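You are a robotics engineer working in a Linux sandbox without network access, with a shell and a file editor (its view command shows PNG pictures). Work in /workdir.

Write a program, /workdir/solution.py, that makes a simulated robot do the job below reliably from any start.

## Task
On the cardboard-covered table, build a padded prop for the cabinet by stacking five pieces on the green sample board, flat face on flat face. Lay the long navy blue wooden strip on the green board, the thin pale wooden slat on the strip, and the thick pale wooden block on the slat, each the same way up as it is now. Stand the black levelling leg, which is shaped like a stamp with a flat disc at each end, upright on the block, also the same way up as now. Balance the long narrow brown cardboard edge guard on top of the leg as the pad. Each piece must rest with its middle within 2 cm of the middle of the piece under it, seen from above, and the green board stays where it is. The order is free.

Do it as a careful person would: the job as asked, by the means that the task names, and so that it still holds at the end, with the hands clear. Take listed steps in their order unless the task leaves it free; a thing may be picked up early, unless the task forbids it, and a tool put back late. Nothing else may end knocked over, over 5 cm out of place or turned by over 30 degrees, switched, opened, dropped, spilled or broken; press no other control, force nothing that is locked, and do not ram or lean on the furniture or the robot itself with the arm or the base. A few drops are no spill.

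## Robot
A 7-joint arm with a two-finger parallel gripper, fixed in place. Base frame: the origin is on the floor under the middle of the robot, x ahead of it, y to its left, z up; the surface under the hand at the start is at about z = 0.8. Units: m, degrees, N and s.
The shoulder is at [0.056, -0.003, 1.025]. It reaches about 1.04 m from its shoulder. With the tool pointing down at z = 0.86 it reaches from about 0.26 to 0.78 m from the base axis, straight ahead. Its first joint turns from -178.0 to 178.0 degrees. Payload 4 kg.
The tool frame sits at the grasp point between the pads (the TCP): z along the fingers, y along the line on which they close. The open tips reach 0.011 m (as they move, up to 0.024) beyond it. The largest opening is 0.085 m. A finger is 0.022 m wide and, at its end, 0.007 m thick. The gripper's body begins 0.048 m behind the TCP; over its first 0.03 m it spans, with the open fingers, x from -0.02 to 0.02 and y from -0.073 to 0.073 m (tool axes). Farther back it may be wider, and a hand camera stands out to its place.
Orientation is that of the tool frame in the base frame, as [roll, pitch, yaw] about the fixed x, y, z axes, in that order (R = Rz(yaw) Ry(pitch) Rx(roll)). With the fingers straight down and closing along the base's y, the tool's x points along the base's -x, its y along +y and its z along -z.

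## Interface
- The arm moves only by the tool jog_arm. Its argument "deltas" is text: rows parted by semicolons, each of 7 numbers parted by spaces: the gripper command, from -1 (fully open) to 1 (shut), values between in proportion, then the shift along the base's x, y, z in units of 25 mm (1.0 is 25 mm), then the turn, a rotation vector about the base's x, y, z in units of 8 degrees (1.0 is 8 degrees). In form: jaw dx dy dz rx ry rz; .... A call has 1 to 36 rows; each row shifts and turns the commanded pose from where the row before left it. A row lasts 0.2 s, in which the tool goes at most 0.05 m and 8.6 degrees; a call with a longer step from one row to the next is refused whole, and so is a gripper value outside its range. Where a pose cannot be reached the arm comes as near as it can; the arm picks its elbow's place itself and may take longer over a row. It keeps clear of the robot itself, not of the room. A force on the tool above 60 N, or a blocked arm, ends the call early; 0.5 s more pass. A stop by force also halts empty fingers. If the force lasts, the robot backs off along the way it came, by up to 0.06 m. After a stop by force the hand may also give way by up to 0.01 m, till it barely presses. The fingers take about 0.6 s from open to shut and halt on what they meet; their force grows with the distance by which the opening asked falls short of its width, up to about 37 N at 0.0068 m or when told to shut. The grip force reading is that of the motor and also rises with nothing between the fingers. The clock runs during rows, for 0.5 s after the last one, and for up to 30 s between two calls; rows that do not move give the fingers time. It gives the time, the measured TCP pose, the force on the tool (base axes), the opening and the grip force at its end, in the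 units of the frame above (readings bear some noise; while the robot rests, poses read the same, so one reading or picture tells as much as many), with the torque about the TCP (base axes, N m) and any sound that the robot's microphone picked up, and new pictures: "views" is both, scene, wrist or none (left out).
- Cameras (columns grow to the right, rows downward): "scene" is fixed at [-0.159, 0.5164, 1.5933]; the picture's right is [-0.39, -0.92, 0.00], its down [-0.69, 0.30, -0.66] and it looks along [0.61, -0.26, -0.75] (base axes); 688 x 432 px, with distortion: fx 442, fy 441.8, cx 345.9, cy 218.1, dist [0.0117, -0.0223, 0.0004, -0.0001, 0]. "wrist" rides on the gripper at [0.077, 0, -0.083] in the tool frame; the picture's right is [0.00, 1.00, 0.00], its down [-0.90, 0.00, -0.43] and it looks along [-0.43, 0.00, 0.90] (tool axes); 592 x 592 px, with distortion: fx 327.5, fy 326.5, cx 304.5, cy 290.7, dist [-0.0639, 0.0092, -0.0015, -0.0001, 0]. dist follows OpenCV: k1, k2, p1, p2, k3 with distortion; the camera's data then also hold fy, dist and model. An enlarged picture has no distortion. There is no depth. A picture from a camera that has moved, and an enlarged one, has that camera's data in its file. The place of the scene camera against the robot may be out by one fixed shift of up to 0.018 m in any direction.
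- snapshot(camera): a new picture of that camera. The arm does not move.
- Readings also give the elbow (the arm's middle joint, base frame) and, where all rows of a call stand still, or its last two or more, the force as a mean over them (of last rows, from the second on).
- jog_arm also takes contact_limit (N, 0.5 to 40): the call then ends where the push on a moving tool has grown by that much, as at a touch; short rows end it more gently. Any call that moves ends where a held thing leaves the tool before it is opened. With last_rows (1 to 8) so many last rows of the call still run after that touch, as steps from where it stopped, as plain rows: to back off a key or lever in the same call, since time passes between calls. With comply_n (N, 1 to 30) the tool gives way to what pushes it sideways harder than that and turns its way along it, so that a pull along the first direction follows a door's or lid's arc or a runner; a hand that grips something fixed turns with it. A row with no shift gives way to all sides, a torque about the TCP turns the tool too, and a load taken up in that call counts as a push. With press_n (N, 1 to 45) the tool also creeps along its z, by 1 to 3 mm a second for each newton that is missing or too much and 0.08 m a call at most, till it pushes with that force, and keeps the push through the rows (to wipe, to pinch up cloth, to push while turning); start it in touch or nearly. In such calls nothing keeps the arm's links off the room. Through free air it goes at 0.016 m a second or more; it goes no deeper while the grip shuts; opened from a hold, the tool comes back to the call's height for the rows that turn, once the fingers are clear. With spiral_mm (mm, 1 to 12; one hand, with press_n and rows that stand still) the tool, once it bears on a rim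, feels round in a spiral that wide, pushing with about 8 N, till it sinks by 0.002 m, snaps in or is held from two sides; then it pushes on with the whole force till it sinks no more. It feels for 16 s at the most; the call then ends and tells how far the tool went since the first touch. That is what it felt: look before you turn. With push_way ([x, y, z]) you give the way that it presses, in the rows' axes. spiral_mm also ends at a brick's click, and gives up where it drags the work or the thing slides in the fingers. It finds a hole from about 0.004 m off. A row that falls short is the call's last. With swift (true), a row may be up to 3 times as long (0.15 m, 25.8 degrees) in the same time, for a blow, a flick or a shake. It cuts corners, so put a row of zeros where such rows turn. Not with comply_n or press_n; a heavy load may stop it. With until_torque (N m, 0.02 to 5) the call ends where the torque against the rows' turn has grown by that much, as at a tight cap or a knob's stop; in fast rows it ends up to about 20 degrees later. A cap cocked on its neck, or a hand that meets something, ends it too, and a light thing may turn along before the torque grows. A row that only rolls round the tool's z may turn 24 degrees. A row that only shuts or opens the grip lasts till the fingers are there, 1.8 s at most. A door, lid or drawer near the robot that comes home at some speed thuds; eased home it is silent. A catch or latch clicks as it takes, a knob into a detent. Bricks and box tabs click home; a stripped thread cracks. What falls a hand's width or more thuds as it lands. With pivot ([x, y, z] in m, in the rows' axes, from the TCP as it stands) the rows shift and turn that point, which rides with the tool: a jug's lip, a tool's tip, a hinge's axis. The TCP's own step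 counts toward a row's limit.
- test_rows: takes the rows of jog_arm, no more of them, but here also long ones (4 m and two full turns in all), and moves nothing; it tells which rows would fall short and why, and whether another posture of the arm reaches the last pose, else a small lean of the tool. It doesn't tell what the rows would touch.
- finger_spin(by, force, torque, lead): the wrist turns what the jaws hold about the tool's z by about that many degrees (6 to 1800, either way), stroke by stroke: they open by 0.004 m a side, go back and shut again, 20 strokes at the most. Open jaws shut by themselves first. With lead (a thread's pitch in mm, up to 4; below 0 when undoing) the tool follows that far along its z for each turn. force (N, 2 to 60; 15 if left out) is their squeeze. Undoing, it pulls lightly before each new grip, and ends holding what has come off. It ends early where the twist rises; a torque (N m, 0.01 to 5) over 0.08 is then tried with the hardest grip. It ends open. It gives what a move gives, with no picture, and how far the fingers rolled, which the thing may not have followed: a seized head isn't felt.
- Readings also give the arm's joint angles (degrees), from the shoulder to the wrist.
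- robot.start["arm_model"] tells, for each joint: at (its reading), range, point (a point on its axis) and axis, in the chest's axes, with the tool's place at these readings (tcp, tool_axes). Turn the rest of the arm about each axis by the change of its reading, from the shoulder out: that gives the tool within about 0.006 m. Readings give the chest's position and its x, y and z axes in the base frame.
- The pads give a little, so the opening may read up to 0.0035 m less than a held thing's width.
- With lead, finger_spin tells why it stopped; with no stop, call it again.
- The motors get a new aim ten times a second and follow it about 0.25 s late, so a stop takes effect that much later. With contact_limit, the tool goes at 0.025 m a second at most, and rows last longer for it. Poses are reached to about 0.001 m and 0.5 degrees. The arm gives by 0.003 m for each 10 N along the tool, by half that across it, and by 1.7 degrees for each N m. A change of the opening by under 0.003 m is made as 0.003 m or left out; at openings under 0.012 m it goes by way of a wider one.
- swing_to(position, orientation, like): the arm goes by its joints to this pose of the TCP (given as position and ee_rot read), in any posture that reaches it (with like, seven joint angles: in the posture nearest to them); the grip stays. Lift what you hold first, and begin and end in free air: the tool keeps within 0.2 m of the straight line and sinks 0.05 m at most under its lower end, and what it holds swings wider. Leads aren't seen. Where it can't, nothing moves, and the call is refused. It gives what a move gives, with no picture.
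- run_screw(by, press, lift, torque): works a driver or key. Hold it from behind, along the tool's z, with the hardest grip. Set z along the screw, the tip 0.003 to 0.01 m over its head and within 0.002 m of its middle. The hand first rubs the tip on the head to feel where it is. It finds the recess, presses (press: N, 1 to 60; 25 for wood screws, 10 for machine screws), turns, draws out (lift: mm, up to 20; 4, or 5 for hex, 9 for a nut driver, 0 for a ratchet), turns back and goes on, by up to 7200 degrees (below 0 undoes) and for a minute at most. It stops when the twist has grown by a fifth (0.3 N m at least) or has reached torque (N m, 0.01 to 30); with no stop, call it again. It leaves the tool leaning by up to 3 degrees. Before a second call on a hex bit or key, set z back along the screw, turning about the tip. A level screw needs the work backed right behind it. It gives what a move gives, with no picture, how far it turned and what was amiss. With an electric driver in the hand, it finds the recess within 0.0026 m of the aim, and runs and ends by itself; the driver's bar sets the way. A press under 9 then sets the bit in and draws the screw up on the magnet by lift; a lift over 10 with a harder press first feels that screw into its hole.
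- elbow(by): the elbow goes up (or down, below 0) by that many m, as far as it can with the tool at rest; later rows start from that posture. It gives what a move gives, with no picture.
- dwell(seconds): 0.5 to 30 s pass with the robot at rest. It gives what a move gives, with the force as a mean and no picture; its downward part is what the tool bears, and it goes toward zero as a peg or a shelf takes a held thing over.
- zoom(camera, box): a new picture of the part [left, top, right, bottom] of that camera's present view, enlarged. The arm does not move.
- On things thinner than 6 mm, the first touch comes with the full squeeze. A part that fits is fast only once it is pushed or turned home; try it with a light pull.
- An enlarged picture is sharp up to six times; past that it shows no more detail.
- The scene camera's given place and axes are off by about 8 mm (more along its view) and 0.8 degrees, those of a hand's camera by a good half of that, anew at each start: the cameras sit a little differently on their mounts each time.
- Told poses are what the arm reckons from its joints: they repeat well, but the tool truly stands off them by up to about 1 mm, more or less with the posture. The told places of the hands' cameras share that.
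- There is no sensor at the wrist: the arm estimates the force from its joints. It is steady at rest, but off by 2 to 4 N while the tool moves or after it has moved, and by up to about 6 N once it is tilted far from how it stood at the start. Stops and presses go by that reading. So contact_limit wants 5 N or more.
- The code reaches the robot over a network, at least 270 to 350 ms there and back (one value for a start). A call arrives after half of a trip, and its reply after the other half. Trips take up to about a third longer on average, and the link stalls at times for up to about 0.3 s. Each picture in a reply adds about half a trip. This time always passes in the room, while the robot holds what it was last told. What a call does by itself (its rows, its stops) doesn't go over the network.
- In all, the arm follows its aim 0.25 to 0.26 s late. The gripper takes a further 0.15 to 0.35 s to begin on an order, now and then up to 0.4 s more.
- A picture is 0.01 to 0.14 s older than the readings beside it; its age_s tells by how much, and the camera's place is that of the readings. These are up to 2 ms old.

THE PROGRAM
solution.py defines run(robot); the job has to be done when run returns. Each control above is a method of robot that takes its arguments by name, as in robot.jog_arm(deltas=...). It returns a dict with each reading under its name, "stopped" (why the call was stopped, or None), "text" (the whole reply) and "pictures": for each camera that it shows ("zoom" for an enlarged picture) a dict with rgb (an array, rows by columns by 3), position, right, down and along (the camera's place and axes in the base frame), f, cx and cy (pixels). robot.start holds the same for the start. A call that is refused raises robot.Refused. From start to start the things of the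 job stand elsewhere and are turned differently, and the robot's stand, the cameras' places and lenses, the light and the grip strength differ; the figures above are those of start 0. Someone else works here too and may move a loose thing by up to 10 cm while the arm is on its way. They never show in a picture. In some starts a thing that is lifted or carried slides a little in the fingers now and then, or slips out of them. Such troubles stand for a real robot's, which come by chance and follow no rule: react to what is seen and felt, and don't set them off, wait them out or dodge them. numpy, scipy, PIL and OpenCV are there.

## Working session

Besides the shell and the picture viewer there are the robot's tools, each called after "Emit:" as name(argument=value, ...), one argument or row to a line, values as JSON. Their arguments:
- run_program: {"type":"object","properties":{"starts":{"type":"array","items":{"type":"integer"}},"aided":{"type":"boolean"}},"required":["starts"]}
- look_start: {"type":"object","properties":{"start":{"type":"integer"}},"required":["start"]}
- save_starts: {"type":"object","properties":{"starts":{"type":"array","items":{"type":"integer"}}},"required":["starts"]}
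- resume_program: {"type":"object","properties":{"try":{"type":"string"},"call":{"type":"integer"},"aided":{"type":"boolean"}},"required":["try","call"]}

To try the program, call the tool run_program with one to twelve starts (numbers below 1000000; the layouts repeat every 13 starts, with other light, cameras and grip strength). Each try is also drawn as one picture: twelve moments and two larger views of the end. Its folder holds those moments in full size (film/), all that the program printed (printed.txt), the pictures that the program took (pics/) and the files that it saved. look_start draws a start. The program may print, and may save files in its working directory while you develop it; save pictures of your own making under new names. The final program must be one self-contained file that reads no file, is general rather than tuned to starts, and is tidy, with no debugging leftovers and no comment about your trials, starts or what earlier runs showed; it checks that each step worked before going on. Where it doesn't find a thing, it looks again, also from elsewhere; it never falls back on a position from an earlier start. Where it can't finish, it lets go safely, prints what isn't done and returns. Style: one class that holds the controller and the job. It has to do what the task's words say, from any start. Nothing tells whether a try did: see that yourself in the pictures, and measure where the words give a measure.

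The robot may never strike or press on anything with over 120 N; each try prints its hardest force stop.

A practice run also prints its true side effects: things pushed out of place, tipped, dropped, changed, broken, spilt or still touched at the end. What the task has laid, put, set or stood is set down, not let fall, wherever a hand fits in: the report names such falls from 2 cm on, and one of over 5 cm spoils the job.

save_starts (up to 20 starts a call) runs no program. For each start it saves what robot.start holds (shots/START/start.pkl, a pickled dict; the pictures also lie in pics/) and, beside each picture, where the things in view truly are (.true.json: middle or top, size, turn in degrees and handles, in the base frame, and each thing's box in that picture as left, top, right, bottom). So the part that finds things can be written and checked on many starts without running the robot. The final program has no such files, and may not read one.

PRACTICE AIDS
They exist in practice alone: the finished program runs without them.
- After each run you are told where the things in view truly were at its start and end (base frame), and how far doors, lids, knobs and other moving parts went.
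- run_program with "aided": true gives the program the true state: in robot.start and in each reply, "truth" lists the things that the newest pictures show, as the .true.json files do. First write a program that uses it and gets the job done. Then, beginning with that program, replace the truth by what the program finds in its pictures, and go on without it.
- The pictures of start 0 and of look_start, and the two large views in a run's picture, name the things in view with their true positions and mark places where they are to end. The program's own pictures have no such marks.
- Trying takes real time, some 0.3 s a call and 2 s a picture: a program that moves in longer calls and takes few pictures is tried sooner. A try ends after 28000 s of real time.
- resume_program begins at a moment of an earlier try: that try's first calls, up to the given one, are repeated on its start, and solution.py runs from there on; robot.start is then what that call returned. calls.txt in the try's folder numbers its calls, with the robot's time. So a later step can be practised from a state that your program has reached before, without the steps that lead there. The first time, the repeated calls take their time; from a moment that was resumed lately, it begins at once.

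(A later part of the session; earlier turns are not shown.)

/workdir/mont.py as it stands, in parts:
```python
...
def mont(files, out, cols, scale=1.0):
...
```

Emit:
run_program(
  starts=[220,221,222,223,224,225,226,227,228,229,230,231],
  aided=false,
)

```text
start 220: the program ran to its end; ended at 298 s after 103 calls; force stops 0; side effects: none; picture: runs/029_start220/film.png
truly, at the start (base frame, m): filler offcut middle [0.563, 0.269, 0.809], turned -45.0 degrees; sage finish sample middle [0.304, 0.259, 0.806], turned 10.0 degrees; face frame rail middle [0.194, 0.456, 0.809], turned 45.0 degrees; corner block middle [0.457, 0.224, 0.83], turned -45.0 degrees; levelling leg middle [0.537, 0.554, 0.855], turned 162.0 degrees; cardboard edge guard middle [0.4, 0.435, 0.813], turned -77.0 degrees
truly, at the end (base frame, m): filler offcut middle [0.305, 0.258, 0.821], turned -81.0 degrees; sage finish sample middle [0.304, 0.259, 0.806], turned 10.0 degrees; face frame rail middle [0.304, 0.258, 0.84], turned 9.0 degrees; corner block middle [0.305, 0.256, 0.88], turned -81.0 degrees; levelling leg middle [0.305, 0.256, 0.961], turned -129.0 degrees; cardboard edge guard middle [0.304, 0.257, 1.025], turned -81.0 degrees
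truly, parts that move: compact drill direction switch slides from 0 (shut) to 8 (open) mm: 0 at the start, 0 to 0 on the way, 0 at the end; impact driver trigger slides from 0 (shut) to 8 (open) mm: -0 at the start, -0 to -0 on the way, -0 at the end; impact driver direction switch slides from 0 (shut) to 8 (open) mm: 0 at the start, 0 to 0 on the way, 0 at the end; compact drill trigger slides from 0 (shut) to 8 (open) mm: -0 at the start, -0 to -0 on the way, -0 at the end; near hanging rail screw slides from 0 (shut) to 8 (open) mm: 0 at the start, 0 to 0 on the way, 0 at the end
The prop is built.

start 221: the program ran to its end; ended at 337 s after 113 calls; force stops 0; side effects: none; picture: runs/029_start221/film.png
truly, at the start (base frame, m): filler offcut middle [0.561, 0.241, 0.809], turned -45.0 degrees; sage finish sample middle [0.397, 0.166, 0.806], turned 38.0 degrees; face frame rail middle [0.194, 0.456, 0.809], turned 45.0 degrees; corner block middle [0.537, 0.113, 0.83], turned -45.0 degrees; levelling leg middle [0.593, 0.54, 0.855], turned -126.0 degrees; cardboard edge guard middle [0.399, 0.435, 0.813], turned -77.0 degrees
truly, at the end (base frame, m): filler offcut middle [0.398, 0.167, 0.821], turned -52.0 degrees; sage finish sample middle [0.397, 0.166, 0.806], turned 38.0 degrees; face frame rail middle [0.399, 0.167, 0.84], turned 38.0 degrees; corner block middle [0.401, 0.168, 0.88], turned -52.0 degrees; levelling leg middle [0.401, 0.168, 0.961], turned -59.0 degrees; cardboard edge guard middle [0.4, 0.17, 1.025], turned -83.0 degrees
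truly, parts that move: impact driver trigger slides from 0 (shut) to 8 (open) mm: -0 at the start, -0 to -0 on the way, -0 at the end; impact driver direction switch slides from 0 (shut) to 8 (open) mm: 0 at the start, 0 to 0 on the way, 0 at the end; compact drill trigger slides from 0 (shut) to 8 (open) mm: -0 at the start, -0 to -0 on the way, -0 at the end; near hanging rail screw slides from 0 (shut) to 8 (open) mm: 0 at the start, 0 to 0 on the way, 0 at the end; compact drill direction switch slides from 0 (shut) to 8 (open) mm: 0 at the start, 0 to 0 on the way, 0 at the end
Looking again: the guard is not where it was.
The prop is built.

start 222: the program ran to its end; ended at 255 s after 97 calls; force stops 0; side effects: none; picture: runs/029_start222/film.png
truly, at the start (base frame, m): filler offcut middle [0.63, 0.299, 0.809], turned -45.0 degrees; sage finish sample middle [0.344, 0.287, 0.806], turned -154.0 degrees; face frame rail middle [0.23, 0.492, 0.809], turned 45.0 degrees; corner block middle [0.57, 0.181, 0.83], turned -45.0 degrees; levelling leg middle [0.53, 0.666, 0.855], turned -33.0 degrees; cardboard edge guard middle [0.435, 0.47, 0.813], turned -77.0 degrees
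truly, at the end (base frame, m): filler offcut middle [0.344, 0.287, 0.821], turned -64.0 degrees; sage finish sample middle [0.344, 0.287, 0.806], turned -154.0 degrees; face frame rail middle [0.344, 0.286, 0.84], turned 26.0 degrees; corner block middle [0.344, 0.285, 0.88], turned -64.0 degrees; levelling leg middle [0.344, 0.284, 0.961], turned 16.0 degrees; cardboard edge guard middle [0.344, 0.286, 1.025], turned -80.0 degrees
truly, parts that move: impact driver trigger slides from 0 (shut) to 8 (open) mm: -0 at the start, -0 to -0 on the way, -0 at the end; impact driver direction switch slides from 0 (shut) to 8 (open) mm: 0 at the start, 0 to 0 on the way, 0 at the end; near hanging rail screw slides from 0 (shut) to 8 (open) mm: 0 at the start, 0 to 0 on the way, 0 at the end
The prop is built.

start 223: the program ran to its end; ended at 357 s after 120 calls; force stops 0; side effects: none; picture: runs/029_start223/film.png
truly, at the start (base frame, m): filler offcut middle [0.633, 0.258, 0.809], turned -45.0 degrees; sage finish sample middle [0.472, 0.086, 0.806], turned -38.0 degrees; face frame rail middle [0.23, 0.421, 0.809], turned 45.0 degrees; corner block middle [0.613, 0.155, 0.83], turned -45.0 degrees; levelling leg middle [0.604, 0.499, 0.855], turned 137.0 degrees; cardboard edge guard middle [0.435, 0.4, 0.813], turned -77.0 degrees; compact drill direction switch middle [0.528, -0.287, 0.951], slid to 0.0 (shut 0.0, open 0.008); compact drill middle [0.498, -0.322, 0.93], turned -135.0 degrees; impact driver trigger middle [0.75, -0.014, 0.832], slid to -0.0 (shut 0.0, open 0.008); impact driver direction switch middle [0.754, -0.04, 0.835], slid to 0.0 (shut 0.0, open 0.008); battery pack middle [0.53, -0.29, 0.822], turned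 -135.0 degrees; impact driver middle [0.746, 0.01, 0.832], turned 125.0 degrees
truly, at the end (base frame, m): filler offcut middle [0.473, 0.084, 0.821], turned -129.0 degrees; sage finish sample middle [0.472, 0.086, 0.806], turned -38.0 degrees; face frame rail middle [0.473, 0.084, 0.84], turned -38.0 degrees; corner block middle [0.473, 0.083, 0.88], turned -128.0 degrees; levelling leg middle [0.472, 0.083, 0.961], turned 68.0 degrees; cardboard edge guard middle [0.471, 0.083, 1.025], turned -84.0 degrees
truly, parts that move: compact drill direction switch slides from 0 (shut) to 8 (open) mm: 0 at the start, 0 to 0 on the way, 0 at the end; impact driver trigger slides from 0 (shut) to 8 (open) mm: -0 at the start, -0 to -0 on the way, -0 at the end; impact driver direction switch slides from 0 (shut) to 8 (open) mm: 0 at the start, 0 to 0 on the way, 0 at the end; near hanging rail screw slides from 0 (shut) to 8 (open) mm: 0 at the start, 0 to 0 on the way, 0 at the end; compact drill trigger slides from 0 (shut) to 8 (open) mm: -0 at the start, -0 to -0 on the way, -0 at the end
The prop is built.

start 224: the program ran to its end; ended at 383 s after 129 calls; force stops 0; side effects: none; picture: runs/029_start224/film.png
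truly, at the start (base frame, m): filler offcut middle [0.574, 0.362, 0.809], turned -45.0 degrees; sage finish sample middle [0.436, 0.254, 0.806], turned 127.0 degrees; face frame rail middle [0.194, 0.527, 0.809], turned 45.0 degrees; corner block middle [0.537, 0.184, 0.83], turned -45.0 degrees; levelling leg middle [0.496, 0.662, 0.855], turned 155.0 degrees; cardboard edge guard middle [0.399, 0.506, 0.813], turned -77.0 degrees
truly, at the end (base frame, m): filler offcut middle [0.437, 0.254, 0.821], turned 36.0 degrees; sage finish sample middle [0.436, 0.254, 0.806], turned 127.0 degrees; face frame rail middle [0.438, 0.254, 0.84], turned 126.0 degrees; corner block middle [0.439, 0.254, 0.88], turned -144.0 degrees; levelling leg middle [0.436, 0.261, 0.961], turned -134.0 degrees; cardboard edge guard middle [0.436, 0.261, 1.025], turned -83.0 degrees
truly, parts that move: impact driver trigger slides from 0 (shut) to 8 (open) mm: -0 at the start, -0 to -0 on the way, -0 at the end; impact driver direction switch slides from 0 (shut) to 8 (open) mm: 0 at the start, 0 to 0 on the way, 0 at the end; near hanging rail screw slides from 0 (shut) to 8 (open) mm: 0 at the start, 0 to 0 on the way, 0 at the end; compact drill direction switch slides from 0 (shut) to 8 (open) mm: 0 at the start, 0 to 0 on the way, 0 at the end; compact drill trigger slides from 0 (shut) to 8 (open) mm: -0 at the start, -0 to -0 on the way, -0 at the end
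Looking again: the leg is not where it was.
The prop is built.

start 225: the program ran to its end; ended at 256 s after 99 calls; force stops 0; side effects: none; picture: runs/029_start225/film.png
truly, at the start (base frame, m): filler offcut middle [0.614, 0.272, 0.809], turned -45.0 degrees; sage finish sample middle [0.34, 0.213, 0.806], turned 128.0 degrees; face frame rail middle [0.194, 0.456, 0.809], turned 45.0 degrees; corner block middle [0.496, 0.261, 0.83], turned -45.0 degrees; levelling leg middle [0.587, 0.514, 0.855], turned 42.0 degrees; cardboard edge guard middle [0.399, 0.435, 0.813], turned -77.0 degrees
truly, at the end (base frame, m): filler offcut middle [0.34, 0.213, 0.821], turned 38.0 degrees; sage finish sample middle [0.34, 0.213, 0.806], turned 128.0 degrees; face frame rail middle [0.34, 0.212, 0.84], turned 128.0 degrees; corner block middle [0.34, 0.213, 0.88], turned 38.0 degrees; levelling leg middle [0.34, 0.212, 0.961], turned 81.0 degrees; cardboard edge guard middle [0.339, 0.213, 1.025], turned -82.0 degrees
truly, parts that move: impact driver trigger slides from 0 (shut) to 8 (open) mm: -0 at the start, -0 to -0 on the way, -0 at the end; impact driver direction switch slides from 0 (shut) to 8 (open) mm: 0 at the start, 0 to 0 on the way, 0 at the end; compact drill direction switch slides from 0 (shut) to 8 (open) mm: 0 at the start, 0 to 0 on the way, 0 at the end
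The prop is built.

start 226: the program ran to its end; ended at 243 s after 94 calls; force stops 0; side effects: none; picture: runs/029_start226/film.png
truly, at the start (base frame, m): filler offcut middle [0.629, 0.335, 0.809], turned -45.0 degrees; sage finish sample middle [0.326, 0.302, 0.806], turned 25.0 degrees; face frame rail middle [0.23, 0.492, 0.809], turned 45.0 degrees; corner block middle [0.527, 0.123, 0.83], turned -45.0 degrees; levelling leg middle [0.593, 0.574, 0.855], turned 151.0 degrees; cardboard edge guard middle [0.435, 0.47, 0.813], turned -77.0 degrees; small hardware box middle [0.196, 0.688, 0.849], turned -63.0 degrees
truly, at the end (base frame, m): filler offcut middle [0.327, 0.302, 0.821], turned -65.0 degrees; sage finish sample middle [0.326, 0.302, 0.806], turned 25.0 degrees; face frame rail middle [0.328, 0.301, 0.84], turned 24.0 degrees; corner block middle [0.328, 0.299, 0.88], turned -66.0 degrees; levelling leg middle [0.327, 0.298, 0.961], turned -164.0 degrees; cardboard edge guard middle [0.329, 0.3, 1.025], turned -82.0 degrees
truly, parts that move: impact driver trigger slides from 0 (shut) to 8 (open) mm: -0 at the start, -0 to -0 on the way, -0 at the end; impact driver direction switch slides from 0 (shut) to 8 (open) mm: 0 at the start, 0 to 0 on the way, 0 at the end; near hanging rail screw slides from 0 (shut) to 8 (open) mm: 0 at the start, 0 to 0 on the way, 0 at the end
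The prop is built.

start 227: the program ran to its end; ended at 351 s after 121 calls; force stops 0; side effects: none; picture: runs/029_start227/film.png
truly, at the start (base frame, m): filler offcut middle [0.76, 0.053, 0.809], turned -45.0 degrees; sage finish sample middle [0.571, -0.074, 0.806], turned -60.0 degrees; face frame rail middle [0.336, 0.244, 0.809], turned 45.0 degrees; corner block middle [0.7, -0.004, 0.83], turned -45.0 degrees; levelling leg middle [0.618, 0.4, 0.855], turned 179.0 degrees; cardboard edge guard middle [0.541, 0.223, 0.813], turned -77.0 degrees
truly, at the end (base frame, m): filler offcut middle [0.571, -0.076, 0.821], turned 30.0 degrees; sage finish sample middle [0.571, -0.074, 0.806], turned -60.0 degrees; face frame rail middle [0.57, -0.077, 0.84], turned 121.0 degrees; corner block middle [0.571, -0.077, 0.88], turned 31.0 degrees; levelling leg middle [0.572, -0.076, 0.961], turned 164.0 degrees; cardboard edge guard middle [0.572, -0.075, 1.025], turned -119.0 degrees
truly, parts that move: near hanging rail screw slides from 0 (shut) to 8 (open) mm: 0 at the start, 0 to 0 on the way, 0 at the end; impact driver trigger slides from 0 (shut) to 8 (open) mm: -0 at the start, -0 to -0 on the way, -0 at the end; impact driver direction switch slides from 0 (shut) to 8 (open) mm: 0 at the start, 0 to 0 on the way, 0 at the end; compact drill direction switch slides from 0 (shut) to 8 (open) mm: 0 at the start, 0 to 0 on the way, 0 at the end; compact drill trigger slides from 0 (shut) to 8 (open) mm: -0 at the start, -0 to -0 on the way, -0 at the end
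The prop is built.

start 228: the program ran to its end; ended at 294 s after 103 calls; force stops 0; side effects: none; picture: runs/029_start228/film.png
truly, at the start (base frame, m): filler offcut middle [0.588, 0.276, 0.809], turned -45.0 degrees; sage finish sample middle [0.312, 0.292, 0.806], turned 132.0 degrees; face frame rail middle [0.194, 0.456, 0.809], turned 45.0 degrees; corner block middle [0.538, 0.172, 0.83], turned -45.0 degrees; levelling leg middle [0.511, 0.593, 0.855], turned -19.0 degrees; cardboard edge guard middle [0.399, 0.435, 0.813], turned -77.0 degrees; compact drill middle [0.463, -0.287, 0.93], turned -135.0 degrees; impact driver trigger middle [0.714, 0.022, 0.832], slid to -0.0 (shut 0.0, open 0.008); impact driver direction switch middle [0.719, -0.004, 0.835], slid to 0.0 (shut 0.0, open 0.008); impact driver middle [0.711, 0.045, 0.832], turned 125.0 degrees; battery pack middle [0.495, -0.254, 0.822], turned -135.0 degrees; battery pack middle [0.825, 0.07, 0.833], turned 125.0 degrees
truly, at the end (base frame, m): filler offcut middle [0.311, 0.293, 0.821], turned -93.0 degrees; sage finish sample middle [0.312, 0.292, 0.806], turned 132.0 degrees; face frame rail middle [0.311, 0.292, 0.84], turned -3.0 degrees; corner block middle [0.31, 0.292, 0.88], turned -93.0 degrees; levelling leg middle [0.31, 0.293, 0.961], turned 43.0 degrees; cardboard edge guard middle [0.309, 0.293, 1.025], turned -79.0 degrees
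truly, parts that move: impact driver trigger slides from 0 (shut) to 8 (open) mm: -0 at the start, -0 to -0 on the way, -0 at the end; impact driver direction switch slides from 0 (shut) to 8 (open) mm: 0 at the start, 0 to 0 on the way, 0 at the end; near hanging rail screw slides from 0 (shut) to 8 (open) mm: 0 at the start, 0 to 0 on the way, 0 at the end; compact drill direction switch slides from 0 (shut) to 8 (open) mm: 0 at the start, 0 to 0 on the way, 0 at the end
The prop is built.

start 229: the program ran to its end; ended at 309 s after 106 calls; force stops 0; side effects: none; picture: runs/029_start229/film.png
truly, at the start (base frame, m): filler offcut middle [0.619, 0.336, 0.809], turned -45.0 degrees; sage finish sample middle [0.327, 0.296, 0.806], turned -47.0 degrees; face frame rail middle [0.194, 0.527, 0.809], turned 45.0 degrees; corner block middle [0.453, 0.173, 0.83], turned -45.0 degrees; levelling leg middle [0.586, 0.603, 0.855], turned 167.0 degrees; cardboard edge guard middle [0.4, 0.506, 0.813], turned -77.0 degrees
truly, at the end (base frame, m): filler offcut middle [0.329, 0.296, 0.821], turned 42.0 degrees; sage finish sample middle [0.327, 0.296, 0.806], turned -47.0 degrees; face frame rail middle [0.33, 0.295, 0.84], turned 132.0 degrees; corner block middle [0.331, 0.294, 0.88], turned 42.0 degrees; levelling leg middle [0.331, 0.292, 0.961], turned -120.0 degrees; cardboard edge guard middle [0.33, 0.294, 1.025], turned -78.0 degrees
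truly, parts that move: compact drill direction switch slides from 0 (shut) to 8 (open) mm: 0 at the start, 0 to 0 on the way, 0 at the end; compact drill trigger slides from 0 (shut) to 8 (open) mm: -0 at the start, -0 to -0 on the way, -0 at the end; impact driver direction switch slides from 0 (shut) to 8 (open) mm: 0 at the start, 0 to 0 on the way, 0 at the end; impact driver trigger slides from 0 (shut) to 8 (open) mm: -0 at the start, -0 to -0 on the way, -0 at the end; near hanging rail screw slides from 0 (shut) to 8 (open) mm: 0 at the start, 0 to 0 on the way, 0 at the end
The prop is built.

start 230: the program ran to its end; ended at 301 s after 105 calls; force stops 0; side effects: none; picture: runs/029_start230/film.png
truly, at the start (base frame, m): filler offcut middle [0.619, 0.265, 0.809], turned -45.0 degrees; sage finish sample middle [0.359, 0.209, 0.806], turned 96.0 degrees; face frame rail middle [0.194, 0.456, 0.809], turned 45.0 degrees; corner block middle [0.486, 0.135, 0.83], turned -45.0 degrees; levelling leg middle [0.48, 0.616, 0.855], turned -164.0 degrees; cardboard edge guard middle [0.418, 0.393, 0.813], turned -77.0 degrees; small hardware box middle [0.16, 0.653, 0.849], turned -63.0 degrees
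truly, at the end (base frame, m): filler offcut middle [0.36, 0.209, 0.821], turned -84.0 degrees; sage finish sample middle [0.359, 0.209, 0.806], turned 96.0 degrees; face frame rail middle [0.361, 0.21, 0.84], turned 6.0 degrees; corner block middle [0.361, 0.209, 0.88], turned -84.0 degrees; levelling leg middle [0.362, 0.21, 0.961], turned -144.0 degrees; cardboard edge guard middle [0.362, 0.21, 1.025], turned -70.0 degrees
truly, parts that move: impact driver trigger slides from 0 (shut) to 8 (open) mm: -0 at the start, -0 to -0 on the way, -0 at the end; impact driver direction switch slides from 0 (shut) to 8 (open) mm: 0 at the start, 0 to 0 on the way, 0 at the end; near hanging rail screw slides from 0 (shut) to 8 (open) mm: 0 at the start, 0 to 0 on the way, 0 at the end; compact drill direction switch slides from 0 (shut) to 8 (open) mm: 0 at the start, 0 to 0 on the way, 0 at the end
The prop is built.

start 231: the program ran to its end; ended at 340 s after 117 calls; force stops 0; side effects: none; picture: runs/029_start231/film.png
truly, at the start (base frame, m): filler offcut middle [0.604, 0.36, 0.809], turned -45.0 degrees; sage finish sample middle [0.387, 0.258, 0.806], turned 120.0 degrees; face frame rail middle [0.194, 0.527, 0.809], turned 45.0 degrees; corner block middle [0.498, 0.168, 0.83], turned -45.0 degrees; levelling leg middle [0.479, 0.646, 0.855], turned 158.0 degrees; cardboard edge guard middle [0.423, 0.497, 0.813], turned -77.0 degrees; compact drill direction switch middle [0.492, -0.181, 0.951], slid to 0.0 (shut 0.0, open 0.008); compact drill middle [0.463, -0.216, 0.93], turned -135.0 degrees; compact drill trigger middle [0.478, -0.201, 0.94], slid to -0.0 (shut 0.0, open 0.008); impact driver trigger middle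 [0.714, 0.092, 0.832], slid to -0.0 (shut 0.0, open 0.008); impact driver direction switch middle [0.719, 0.066, 0.835], slid to 0.0 (shut 0.0, open 0.008); battery pack middle [0.495, -0.184, 0.822], turned -135.0 degrees; impact driver middle [0.711, 0.116, 0.832], turned 125.0 degrees
truly, at the end (base frame, m): filler offcut middle [0.387, 0.257, 0.821], turned 30.0 degrees; sage finish sample middle [0.387, 0.258, 0.806], turned 120.0 degrees; face frame rail middle [0.387, 0.256, 0.84], turned 120.0 degrees; corner block middle [0.387, 0.256, 0.88], turned 30.0 degrees; levelling leg middle [0.387, 0.256, 0.961], turned -142.0 degrees; cardboard edge guard middle [0.387, 0.258, 1.025], turned -75.0 degrees
truly, parts that move: compact drill direction switch slides from 0 (shut) to 8 (open) mm: 0 at the start, 0 to 0 on the way, 0 at the end; compact drill trigger slides from 0 (shut) to 8 (open) mm: -0 at the start, -0 to -0 on the way, -0 at the end; impact driver trigger slides from 0 (shut) to 8 (open) mm: -0 at the start, -0 to -0 on the way, -0 at the end; impact driver direction switch slides from 0 (shut) to 8 (open) mm: 0 at the start, 0 to 0 on the way, 0 at the end; near hanging rail screw slides from 0 (shut) to 8 (open) mm: 0 at the start, 0 to 0 on the way, 0 at the end
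Looking again: the guard is not where it was.
The prop is built.
```

```bash
cd /workdir && python3 - <<'EOF'
from PIL import Image, ImageDraw
import numpy as np, glob
rows=[]
for s in (221,224,231):
    fs=sorted(glob.glob(f'runs/029_start{s}/film/*.png'))
    row=[]
    for f in [fs[i] for i in (0,6,7,8,9,10,11)]:
        im=Image.open(f).convert('RGB')
        a=(np.asarray(im)/255.)**0.65
        t=Image.fromarray((a*255).astype('uint8')).crop((220,60,600,400)).resize((285,255),Image.LANCZOS)
        ImageDraw.Draw(t).text((3,3),f'{s} '+f.split('/')[-1],fill='red'); row.append(t)
    rows.append(row)
W=Image.new('RGB',(285*7,255*3))
for r,row in enumerate(rows):
    for c,t in enumerate(row): W.paste(t,(c*285,r*255))
W.save('v/ev029.png')
EOF
sed -n 60,129p runs/029_start224/calls.txt | cut -c1-170
```

```text
60 180.5 s jog_arm
61 182.0 s jog_arm
62 188.5 s jog_arm
63 190.4 s jog_arm
64 192.2 s jog_arm
65 195.4 s jog_arm
66 199.7 s swing_to
67 201.2 s jog_arm
68 203.8 s jog_arm
69 205.3 s jog_arm
70 206.9 s jog_arm
71 208.4 s jog_arm
72 211.8 s jog_arm
73 214.1 s jog_arm
74 216.2 s jog_arm
75 219.1 s jog_arm
76 221.7 s jog_arm
77 223.0 s jog_arm
78 224.5 s jog_arm
79 229.9 s jog_arm
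80 231.6 s jog_arm
81 233.4 s jog_arm
82 237.8 s jog_arm
83 244.9 s swing_to
84 246.6 s jog_arm
85 249.7 s jog_arm
86 252.2 s jog_arm
87 254.8 s jog_arm
88 260.3 s swing_to
89 261.8 s jog_arm
90 265.6 s jog_arm
91 268.2 s jog_arm
92 278.9 s swing_to
93 280.2 s jog_arm
94 283.4 s jog_arm
95 285.1 s jog_arm
96 286.6 s jog_arm
97 290.6 s jog_arm
98 292.5 s jog_arm
99 295.0 s jog_arm
100 297.3 s jog_arm
101 299.5 s jog_arm
102 301.8 s jog_arm
103 303.1 s jog_arm
104 304.5 s jog_arm
105 310.7 s jog_arm
106 312.4 s jog_arm
107 314.4 s jog_arm
108 316.1 s jog_arm
109 317.9 s jog_arm
110 320.4 s jog_arm
111 334.7 s swing_to
112 336.6 s jog_arm
113 339.4 s jog_arm
114 340.7 s jog_arm
115 342.2 s jog_arm
116 344.1 s jog_arm
117 345.8 s jog_arm
118 348.9 s jog_arm
119 351.3 s jog_arm
120 354.6 s jog_arm
121 358.0 s jog_arm
122 359.6 s jog_arm
123 364.8 s jog_arm
124 366.5 s jog_arm
125 368.3 s jog_arm
126 375.2 s swing_to
127 376.7 s jog_arm
128 379.9 s jog_arm
129 382.4 s jog_arm
```

View /workdir/v/ev029.png

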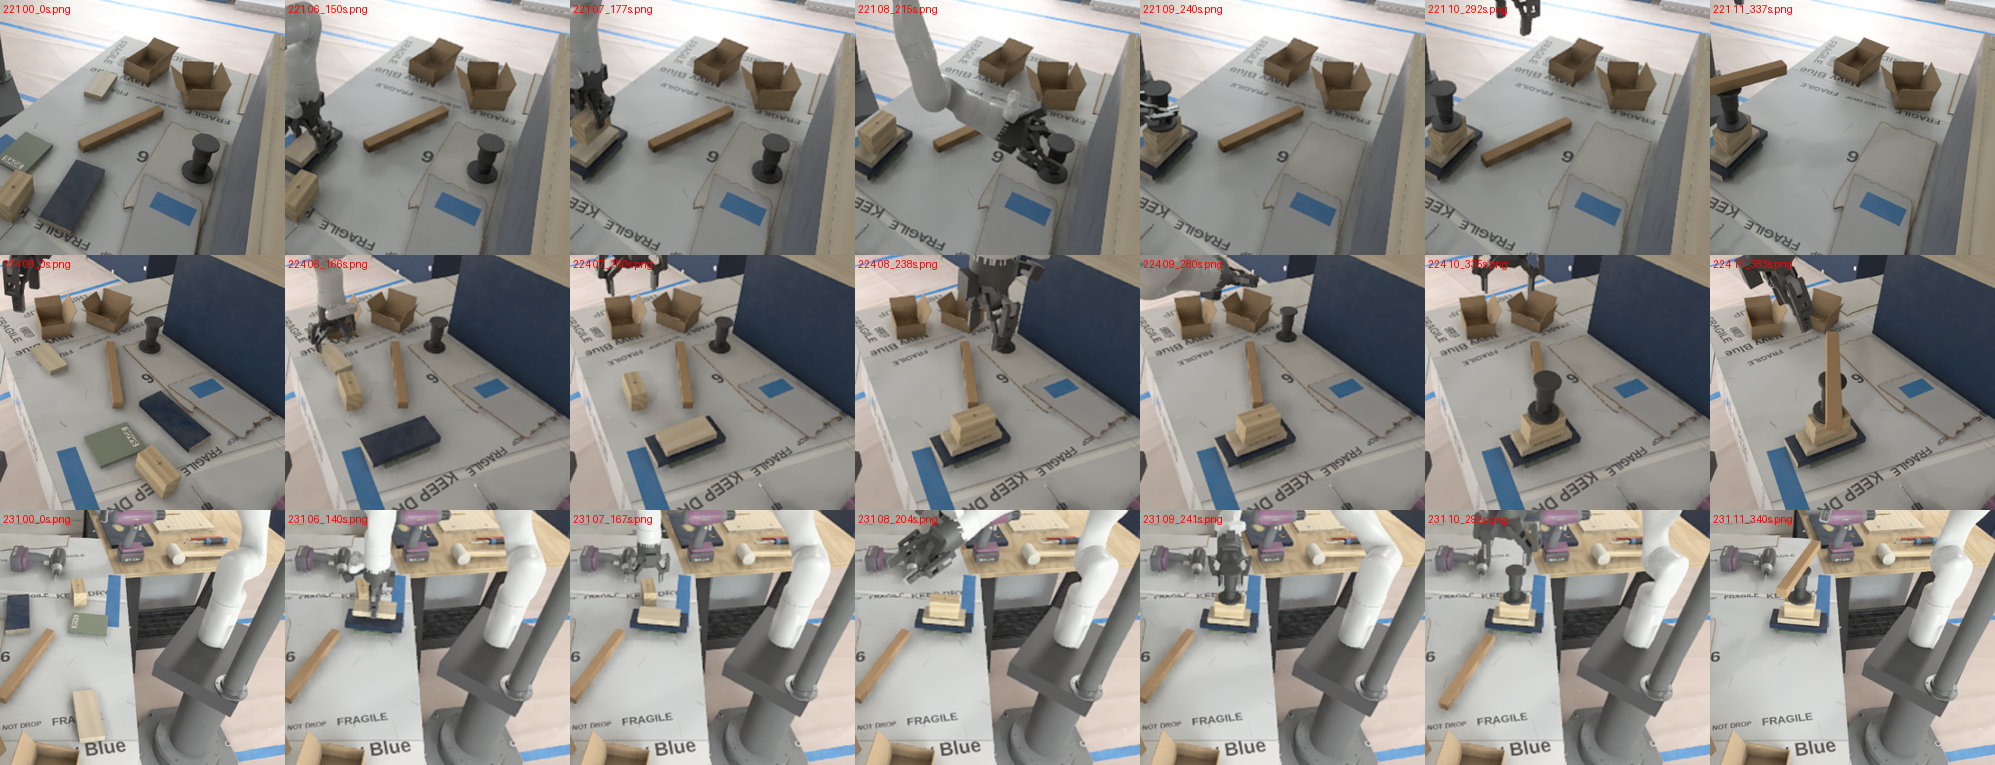

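Emit:
run_program(
  starts=[232,233,234,235,236,237,238,239,240,241,242,243],
  aided=false,
)

```text
start 232: the program ran to its end; ended at 341 s after 132 calls; force stops 0; side effects: none; picture: runs/030_start232/film.png
truly, at the start (base frame, m): filler offcut middle [0.654, 0.301, 0.809], turned -45.0 degrees; sage finish sample middle [0.377, 0.269, 0.806], turned -10.0 degrees; face frame rail middle [0.23, 0.492, 0.809], turned 45.0 degrees; corner block middle [0.617, 0.214, 0.83], turned -45.0 degrees; levelling leg middle [0.555, 0.592, 0.855], turned 166.0 degrees; cardboard edge guard middle [0.473, 0.446, 0.813], turned -77.0 degrees; small hardware box middle [0.196, 0.688, 0.849], turned -63.0 degrees
truly, at the end (base frame, m): filler offcut middle [0.378, 0.269, 0.821], turned -100.0 degrees; sage finish sample middle [0.377, 0.269, 0.806], turned -10.0 degrees; face frame rail middle [0.378, 0.268, 0.84], turned -10.0 degrees; corner block middle [0.377, 0.266, 0.88], turned -101.0 degrees; levelling leg middle [0.38, 0.263, 0.961], turned -123.0 degrees; cardboard edge guard middle [0.381, 0.264, 1.025], turned -71.0 degrees
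truly, parts that move: impact driver trigger slides from 0 (shut) to 8 (open) mm: -0 at the start, -0 to -0 on the way, -0 at the end; impact driver direction switch slides from 0 (shut) to 8 (open) mm: 0 at the start, 0 to 0 on the way, 0 at the end; compact drill direction switch slides from 0 (shut) to 8 (open) mm: 0 at the start, 0 to 0 on the way, 0 at the end; near hanging rail screw slides from 0 (shut) to 8 (open) mm: 0 at the start, 0 to 0 on the way, 0 at the end
Looking again: the block slipped out of the fingers.
Looking again: the block slipped out of the fingers.
The prop is built.

start 233: the program ran to its end; ended at 257 s after 100 calls; force stops 0; side effects: none; picture: runs/030_start233/film.png
truly, at the start (base frame, m): filler offcut middle [0.563, 0.269, 0.809], turned -45.0 degrees; sage finish sample middle [0.304, 0.259, 0.806], turned 10.0 degrees; face frame rail middle [0.194, 0.456, 0.809], turned 45.0 degrees; corner block middle [0.457, 0.224, 0.83], turned -45.0 degrees; levelling leg middle [0.537, 0.555, 0.855], turned 162.0 degrees; cardboard edge guard middle [0.399, 0.435, 0.813], turned -77.0 degrees; small hardware box middle [0.16, 0.653, 0.849], turned -63.0 degrees
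truly, at the end (base frame, m): filler offcut middle [0.305, 0.26, 0.821], turned -80.0 degrees; sage finish sample middle [0.304, 0.259, 0.806], turned 10.0 degrees; face frame rail middle [0.306, 0.259, 0.84], turned 9.0 degrees; corner block middle [0.308, 0.259, 0.88], turned -81.0 degrees; levelling leg middle [0.308, 0.261, 0.961], turned -128.0 degrees; cardboard edge guard middle [0.308, 0.261, 1.025], turned -81.0 degrees
The prop is built.

start 234: the program ran to its end; ended at 315 s after 101 calls; force stops 0; side effects: none; picture: runs/030_start234/film.png
truly, at the start (base frame, m): filler offcut middle [0.561, 0.241, 0.809], turned -45.0 degrees; sage finish sample middle [0.397, 0.166, 0.806], turned 38.0 degrees; face frame rail middle [0.194, 0.456, 0.809], turned 45.0 degrees; corner block middle [0.537, 0.113, 0.83], turned -45.0 degrees; levelling leg middle [0.593, 0.54, 0.855], turned -126.0 degrees; cardboard edge guard middle [0.399, 0.435, 0.813], turned -77.0 degrees; small hardware box middle [0.16, 0.653, 0.849], turned -63.0 degrees
truly, at the end (base frame, m): filler offcut middle [0.398, 0.166, 0.821], turned -53.0 degrees; sage finish sample middle [0.397, 0.166, 0.806], turned 38.0 degrees; face frame rail middle [0.398, 0.167, 0.84], turned 38.0 degrees; corner block middle [0.398, 0.167, 0.88], turned -52.0 degrees; levelling leg middle [0.398, 0.167, 0.961], turned -59.0 degrees; cardboard edge guard middle [0.398, 0.168, 1.025], turned -83.0 degrees
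truly, parts that move: impact driver trigger slides from 0 (shut) to 8 (open) mm: -0 at the start, -0 to -0 on the way, -0 at the end; impact driver direction switch slides from 0 (shut) to 8 (open) mm: 0 at the start, 0 to 0 on the way, 0 at the end; near hanging rail screw slides from 0 (shut) to 8 (open) mm: 0 at the start, 0 to 0 on the way, 0 at the end; compact drill direction switch slides from 0 (shut) to 8 (open) mm: 0 at the start, 0 to 0 on the way, 0 at the end; compact drill trigger slides from 0 (shut) to 8 (open) mm: -0 at the start, -0 to -0 on the way, -0 at the end
The prop is built.

start 235: the program ran to its end; ended at 253 s after 94 calls; force stops 0; side effects: none; picture: runs/030_start235/film.png
truly, at the start (base frame, m): filler offcut middle [0.63, 0.299, 0.809], turned -45.0 degrees; sage finish sample middle [0.344, 0.287, 0.806], turned -154.0 degrees; face frame rail middle [0.23, 0.492, 0.809], turned 45.0 degrees; corner block middle [0.57, 0.181, 0.83], turned -45.0 degrees; levelling leg middle [0.53, 0.666, 0.855], turned -33.0 degrees; cardboard edge guard middle [0.435, 0.47, 0.813], turned -77.0 degrees; compact drill direction switch middle [0.528, -0.216, 0.951], slid to 0.0 (shut 0.0, open 0.008); compact drill middle [0.498, -0.252, 0.93], turned -135.0 degrees; compact drill trigger middle [0.513, -0.236, 0.94], slid to -0.0 (shut 0.0, open 0.008)
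truly, at the end (base frame, m): filler offcut middle [0.344, 0.287, 0.821], turned -64.0 degrees; sage finish sample middle [0.344, 0.287, 0.806], turned -154.0 degrees; face frame rail middle [0.344, 0.287, 0.84], turned 26.0 degrees; corner block middle [0.344, 0.287, 0.88], turned -64.0 degrees; levelling leg middle [0.343, 0.286, 0.961], turned 22.0 degrees; cardboard edge guard middle [0.341, 0.289, 1.025], turned -79.0 degrees
truly, parts that move: compact drill direction switch slides from 0 (shut) to 8 (open) mm: 0 at the start, 0 to 0 on the way, 0 at the end; compact drill trigger slides from 0 (shut) to 8 (open) mm: -0 at the start, -0 to -0 on the way, -0 at the end; impact driver direction switch slides from 0 (shut) to 8 (open) mm: 0 at the start, 0 to 0 on the way, 0 at the end; impact driver trigger slides from 0 (shut) to 8 (open) mm: -0 at the start, -0 to -0 on the way, -0 at the end; near hanging rail screw slides from 0 (shut) to 8 (open) mm: 0 at the start, 0 to 0 on the way, 0 at the end
The prop is built.

start 236: the program ran to its end; ended at 345 s after 135 calls; force stops 0; side effects: none; picture: runs/030_start236/film.png
truly, at the start (base frame, m): filler offcut middle [0.633, 0.258, 0.809], turned -45.0 degrees; sage finish sample middle [0.472, 0.086, 0.806], turned -38.0 degrees; face frame rail middle [0.23, 0.421, 0.809], turned 45.0 degrees; corner block middle [0.613, 0.155, 0.83], turned -45.0 degrees; levelling leg middle [0.604, 0.499, 0.855], turned 137.0 degrees; cardboard edge guard middle [0.435, 0.4, 0.813], turned -77.0 degrees; compact drill direction switch middle [0.528, -0.287, 0.951], slid to 0.0 (shut 0.0, open 0.008); compact drill middle [0.498, -0.322, 0.93], turned -135.0 degrees; compact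 drill trigger middle [0.513, -0.307, 0.94], slid to -0.0 (shut 0.0, open 0.008)
truly, at the end (base frame, m): filler offcut middle [0.473, 0.086, 0.821], turned -129.0 degrees; sage finish sample middle [0.472, 0.086, 0.806], turned -38.0 degrees; face frame rail middle [0.474, 0.087, 0.84], turned -39.0 degrees; corner block middle [0.476, 0.088, 0.88], turned -129.0 degrees; levelling leg middle [0.478, 0.088, 0.961], turned 68.0 degrees; cardboard edge guard middle [0.477, 0.087, 1.025], turned -84.0 degrees
truly, parts that move: compact drill direction switch slides from 0 (shut) to 8 (open) mm: 0 at the start, 0 to 0 on the way, 0 at the end; compact drill trigger slides from 0 (shut) to 8 (open) mm: -0 at the start, -0 to -0 on the way, -0 at the end; near hanging rail screw slides from 0 (shut) to 8 (open) mm: 0 at the start, 0 to 0 on the way, 0 at the end; impact driver direction switch slides from 0 (shut) to 8 (open) mm: 0 at the start, 0 to 0 on the way, 0 at the end; impact driver trigger slides from 0 (shut) to 8 (open) mm: -0 at the start, -0 to -0 on the way, -0 at the end
Looking again: the block slipped out of the fingers.
The prop is built.

start 237: the program ran to its end; ended at 451 s after 153 calls; force stops 0; side effects: none; picture: runs/030_start237/film.png
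truly, at the start (base frame, m): filler offcut middle [0.574, 0.362, 0.809], turned -45.0 degrees; sage finish sample middle [0.436, 0.254, 0.806], turned 127.0 degrees; face frame rail middle [0.194, 0.527, 0.809], turned 45.0 degrees; corner block middle [0.537, 0.184, 0.83], turned -45.0 degrees; levelling leg middle [0.496, 0.662, 0.855], turned 155.0 degrees; cardboard edge guard middle [0.399, 0.506, 0.813], turned -77.0 degrees; compact drill direction switch middle [0.492, -0.181, 0.951], slid to 0.0 (shut 0.0, open 0.008); compact drill middle [0.463, -0.216, 0.93], turned -135.0 degrees; compact drill trigger middle [0.478, -0.201, 0.94], slid to -0.0 (shut 0.0, open 0.008); battery pack middle [0.495, -0.184, 0.822], turned -135.0 degrees
truly, at the end (base frame, m): filler offcut middle [0.438, 0.255, 0.821], turned 37.0 degrees; sage finish sample middle [0.436, 0.254, 0.806], turned 127.0 degrees; face frame rail middle [0.439, 0.255, 0.84], turned 127.0 degrees; corner block middle [0.438, 0.255, 0.88], turned 36.0 degrees; levelling leg middle [0.438, 0.255, 0.961], turned -155.0 degrees; cardboard edge guard middle [0.437, 0.257, 1.025], turned -84.0 degrees
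truly, parts that move: compact drill direction switch slides from 0 (shut) to 8 (open) mm: 0 at the start, 0 to 0 on the way, 0 at the end; compact drill trigger slides from 0 (shut) to 8 (open) mm: -0 at the start, -0 to -0 on the way, -0 at the end; impact driver direction switch slides from 0 (shut) to 8 (open) mm: 0 at the start, 0 to 0 on the way, 0 at the end; impact driver trigger slides from 0 (shut) to 8 (open) mm: -0 at the start, -0 to -0 on the way, -0 at the end
Looking again: the block slipped out of the fingers.
Looking again: the block slipped out of the fingers.
The prop is built.

start 238: the program ran to its end; ended at 396 s after 140 calls; force stops 0; side effects: none; picture: runs/030_start238/film.png
truly, at the start (base frame, m): filler offcut middle [0.614, 0.272, 0.809], turned -45.0 degrees; sage finish sample middle [0.34, 0.213, 0.806], turned 128.0 degrees; face frame rail middle [0.194, 0.456, 0.809], turned 45.0 degrees; corner block middle [0.496, 0.261, 0.83], turned -45.0 degrees; levelling leg middle [0.587, 0.514, 0.855], turned 42.0 degrees; cardboard edge guard middle [0.399, 0.435, 0.813], turned -77.0 degrees; small hardware box middle [0.16, 0.653, 0.849], turned -63.0 degrees
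truly, at the end (base frame, m): filler offcut middle [0.34, 0.212, 0.821], turned 38.0 degrees; sage finish sample middle [0.34, 0.213, 0.806], turned 128.0 degrees; face frame rail middle [0.341, 0.212, 0.84], turned 128.0 degrees; corner block middle [0.342, 0.213, 0.88], turned 38.0 degrees; levelling leg middle [0.342, 0.213, 0.961], turned 110.0 degrees; cardboard edge guard middle [0.342, 0.212, 1.025], turned -82.0 degrees
truly, parts that move: impact driver trigger slides from 0 (shut) to 8 (open) mm: -0 at the start, -0 to -0 on the way, -0 at the end; impact driver direction switch slides from 0 (shut) to 8 (open) mm: 0 at the start, 0 to 0 on the way, 0 at the end; compact drill direction switch slides from 0 (shut) to 8 (open) mm: 0 at the start, 0 to 0 on the way, 0 at the end; compact drill trigger slides from 0 (shut) to 8 (open) mm: -0 at the start, -0 to -0 on the way, -0 at the end; near hanging rail screw slides from 0 (shut) to 8 (open) mm: 0 at the start, 0 to 0 on the way, 0 at the end
Looking again: the block slipped out of the fingers.
Looking again: the guard is not where it was.
The prop is built.

start 239: the program ran to its end; ended at 284 s after 100 calls; force stops 0; side effects: none; picture: runs/030_start239/film.png
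truly, at the start (base frame, m): filler offcut middle [0.629, 0.335, 0.809], turned -45.0 degrees; sage finish sample middle [0.326, 0.302, 0.806], turned 25.0 degrees; face frame rail middle [0.23, 0.492, 0.809], turned 45.0 degrees; corner block middle [0.527, 0.123, 0.83], turned -45.0 degrees; levelling leg middle [0.593, 0.574, 0.855], turned 151.0 degrees; cardboard edge guard middle [0.435, 0.47, 0.813], turned -77.0 degrees; compact drill direction switch middle [0.528, -0.216, 0.951], slid to 0.0 (shut 0.0, open 0.008); compact drill middle [0.498, -0.252, 0.93], turned -135.0 degrees; compact drill trigger middle [0.513, -0.236, 0.94], slid to -0.0 (shut 0.0, open 0.008); battery pack middle [0.53, -0.219, 0.822], turned -135.0 degrees
truly, at the end (base frame, m): filler offcut middle [0.325, 0.303, 0.821], turned -65.0 degrees; sage finish sample middle [0.326, 0.302, 0.806], turned 25.0 degrees; face frame rail middle [0.326, 0.303, 0.84], turned 25.0 degrees; corner block middle [0.325, 0.303, 0.88], turned -65.0 degrees; levelling leg middle [0.324, 0.303, 0.961], turned -156.0 degrees; cardboard edge guard middle [0.324, 0.304, 1.025], turned -80.0 degrees
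truly, parts that move: compact drill direction switch slides from 0 (shut) to 8 (open) mm: 0 at the start, 0 to 0 on the way, 0 at the end; compact drill trigger slides from 0 (shut) to 8 (open) mm: -0 at the start, -0 to -0 on the way, -0 at the end; impact driver direction switch slides from 0 (shut) to 8 (open) mm: 0 at the start, 0 to 0 on the way, 0 at the end; impact driver trigger slides from 0 (shut) to 8 (open) mm: -0 at the start, -0 to -0 on the way, -0 at the end; near hanging rail screw slides from 0 (shut) to 8 (open) mm: 0 at the start, 0 to 0 on the way, 0 at the end
The prop is built.

start 240: the program ran to its end; ended at 342 s after 118 calls; force stops 0; side effects: none; picture: runs/030_start240/film.png
truly, at the start (base frame, m): filler offcut middle [0.76, 0.053, 0.809], turned -45.0 degrees; sage finish sample middle [0.571, -0.074, 0.806], turned -60.0 degrees; face frame rail middle [0.336, 0.244, 0.809], turned 45.0 degrees; corner block middle [0.7, -0.004, 0.83], turned -45.0 degrees; levelling leg middle [0.618, 0.4, 0.855], turned 179.0 degrees; cardboard edge guard middle [0.541, 0.223, 0.813], turned -77.0 degrees
truly, at the end (base frame, m): filler offcut middle [0.57, -0.074, 0.821], turned 31.0 degrees; sage finish sample middle [0.571, -0.074, 0.806], turned -60.0 degrees; face frame rail middle [0.57, -0.074, 0.84], turned 121.0 degrees; corner block middle [0.57, -0.074, 0.88], turned 30.0 degrees; levelling leg middle [0.57, -0.074, 0.961], turned 163.0 degrees; cardboard edge guard middle [0.57, -0.074, 1.025], turned -75.0 degrees
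truly, parts that move: compact drill direction switch slides from 0 (shut) to 8 (open) mm: 0 at the start, 0 to 0 on the way, 0 at the end; compact drill trigger slides from 0 (shut) to 8 (open) mm: -0 at the start, -0 to -0 on the way, -0 at the end; impact driver trigger slides from 0 (shut) to 8 (open) mm: -0 at the start, -0 to -0 on the way, -0 at the end; impact driver direction switch slides from 0 (shut) to 8 (open) mm: 0 at the start, 0 to 0 on the way, 0 at the end; near hanging rail screw slides from 0 (shut) to 8 (open) mm: 0 at the start, 0 to 0 on the way, 0 at the end
The prop is built.

start 241: the program ran to its end; ended at 300 s after 106 calls; force stops 0; side effects: none; picture: runs/030_start241/film.png
truly, at the start (base frame, m): filler offcut middle [0.588, 0.276, 0.809], turned -45.0 degrees; sage finish sample middle [0.312, 0.292, 0.806], turned 132.0 degrees; face frame rail middle [0.194, 0.456, 0.809], turned 45.0 degrees; corner block middle [0.538, 0.172, 0.83], turned -45.0 degrees; levelling leg middle [0.511, 0.593, 0.855], turned -19.0 degrees; cardboard edge guard middle [0.399, 0.435, 0.813], turned -77.0 degrees
truly, at the end (base frame, m): filler offcut middle [0.313, 0.292, 0.821], turned -93.0 degrees; sage finish sample middle [0.312, 0.292, 0.806], turned 132.0 degrees; face frame rail middle [0.313, 0.293, 0.84], turned -3.0 degrees; corner block middle [0.313, 0.292, 0.88], turned -93.0 degrees; levelling leg middle [0.312, 0.288, 0.961], turned 41.0 degrees; cardboard edge guard middle [0.312, 0.289, 1.025], turned -79.0 degrees
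truly, parts that move: near hanging rail screw slides from 0 (shut) to 8 (open) mm: 0 at the start, 0 to 0 on the way, 0 at the end; impact driver trigger slides from 0 (shut) to 8 (open) mm: -0 at the start, -0 to -0 on the way, -0 at the end; impact driver direction switch slides from 0 (shut) to 8 (open) mm: 0 at the start, 0 to 0 on the way, 0 at the end
The prop is built.

start 242: the program ran to its end; ended at 268 s after 101 calls; force stops 0; side effects: none; picture: runs/030_start242/film.png
truly, at the start (base frame, m): filler offcut middle [0.619, 0.336, 0.809], turned -45.0 degrees; sage finish sample middle [0.327, 0.296, 0.806], turned -47.0 degrees; face frame rail middle [0.194, 0.527, 0.809], turned 45.0 degrees; corner block middle [0.453, 0.173, 0.83], turned -45.0 degrees; levelling leg middle [0.586, 0.603, 0.855], turned 167.0 degrees; cardboard edge guard middle [0.4, 0.506, 0.813], turned -77.0 degrees; small hardware box middle [0.161, 0.724, 0.849], turned -63.0 degrees
truly, at the end (base frame, m): filler offcut middle [0.328, 0.296, 0.821], turned 43.0 degrees; sage finish sample middle [0.327, 0.296, 0.806], turned -47.0 degrees; face frame rail middle [0.329, 0.295, 0.84], turned 133.0 degrees; corner block middle [0.328, 0.295, 0.88], turned 42.0 degrees; levelling leg middle [0.329, 0.295, 0.961], turned -120.0 degrees; cardboard edge guard middle [0.328, 0.297, 1.025], turned -78.0 degrees
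truly, parts that move: compact drill direction switch slides from 0 (shut) to 8 (open) mm: 0 at the start, 0 to 0 on the way, 0 at the end
The prop is built.

start 243: the program ran to its end; ended at 300 s after 105 calls; force stops 0; side effects: none; picture: runs/030_start243/film.png
truly, at the start (base frame, m): filler offcut middle [0.619, 0.265, 0.809], turned -45.0 degrees; sage finish sample middle [0.359, 0.209, 0.806], turned 96.0 degrees; face frame rail middle [0.194, 0.456, 0.809], turned 45.0 degrees; corner block middle [0.486, 0.135, 0.83], turned -45.0 degrees; levelling leg middle [0.48, 0.616, 0.855], turned -164.0 degrees; cardboard edge guard middle [0.418, 0.393, 0.813], turned -77.0 degrees
truly, at the end (base frame, m): filler offcut middle [0.36, 0.21, 0.821], turned -84.0 degrees; sage finish sample middle [0.359, 0.209, 0.806], turned 96.0 degrees; face frame rail middle [0.36, 0.21, 0.84], turned 6.0 degrees; corner block middle [0.36, 0.21, 0.88], turned -83.0 degrees; levelling leg middle [0.36, 0.209, 0.961], turned -129.0 degrees; cardboard edge guard middle [0.359, 0.211, 1.025], turned -84.0 degrees
truly, parts that move: impact driver trigger slides from 0 (shut) to 8 (open) mm: -0 at the start, -0 to -0 on the way, -0 at the end; impact driver direction switch slides from 0 (shut) to 8 (open) mm: 0 at the start, 0 to 0 on the way, 0 at the end; near hanging rail screw slides from 0 (shut) to 8 (open) mm: 0 at the start, 0 to 0 on the way, 0 at the end; compact drill direction switch slides from 0 (shut) to 8 (open) mm: 0 at the start, 0 to 0 on the way, 0 at the end
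The prop is built.
```

```bash
cd /workdir && for s in 232 236 237 238; do echo $s; ls runs/030_start$s/pics | grep wrist.png | cut -c1-3 | tr '\n' ' '; echo; grep -v -E "jog_arm$|swing_to$" runs/030_start$s/calls.txt | head; done; cat mont.py | head -30
```

```text
232
000 005 006 007 009 010 012 016 017 019 023 024 031 032 034 038 039 041 045 046 047 054 055 057 061 062 063 067 068 071 073 079 084 085 086 090 091 094 099 104 105 107 110 111 114 118 124 125 128 129 131 135 142 148 149 150 153 154 156 160 163 164 165 
236
000 002 004 005 007 008 010 014 015 017 021 022 023 029 034 036 037 041 042 046 048 054 059 061 062 066 067 072 077 082 083 084 088 089 095 097 098 102 103 104 108 109 112 117 124 126 129 130 135 138 145 151 152 153 156 157 159 163 166 167 168 
237
000 002 004 005 007 008 010 014 015 016 018 019 021 026 027 029 033 034 041 042 043 048 049 050 054 056 058 064 069 070 071 075 076 077 081 086 091 092 093 097 098 101 106 111 112 113 117 118 124 125 126 130 131 132 135 136 141 146 150 152 155 156 161 167 173 174 175 178 179 180 185 187 188 189 
238
000 004 005 006 008 009 011 015 016 017 019 020 022 028 030 031 035 036 040 045 052 053 054 058 059 064 070 076 077 078 082 083 091 092 093 098 099 100 104 105 108 113 119 120 124 125 130 137 143 144 145 151 152 153 157 159 160 163 164 165 170 172 173 174 
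import sys, cv2, numpy as np
def mont(files, out, cols, scale=1.0):
    ims=[cv2.imread(f) if isinstance(f,str) else f for f in files]
    ims=[cv2.resize(i,None,fx=scale,fy=scale,interpolation=cv2.INTER_AREA if scale<1 else cv2.INTER_CUBIC) for i in ims]
    h=max(i.shape[0] for i in ims); w=max(i.shape[1] for i in ims)
    rows=(len(ims)+cols-1)//cols
    M=np.zeros((rows*h,cols*w,3),np.uint8)
    for k,i in enumerate(ims):
        M[k//cols*h:k//cols*h+i.shape[0],k%cols*w:k%cols*w+i.shape[1]]=i
    cv2.imwrite(out,M)
if __name__=='__main__':
    mont(sys.argv[4:],sys.argv[1],int(sys.argv[2]),float(sys.argv[3]))
```

```bash
cd /workdir && python3 - <<'EOF'
import cv2, numpy as np, glob
from mont import mont
ims=[]
for s,lo,hi in ((232,54,118),(236,77,117),(237,75,136),(238,64,113)):
    fs=[f for f in sorted(glob.glob(f'runs/030_start{s}/pics/*_wrist.png')) if lo<=int(f.split('/')[-1][:3])<=hi]
    row=[]
    for f in fs:
        im=cv2.resize(cv2.imread(f),(160,160),interpolation=cv2.INTER_AREA)
        cv2.putText(im,f"{s}:{f.split('/')[-1][:3]}",(2,12),0,0.45,(0,0,255),1); row.append(im)
    while len(row)%12: row.append(np.zeros((160,160,3),np.uint8))
    ims+=row
mont(ims,'v/slips030.png',12)
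EOF
```

```text
(no output)
```

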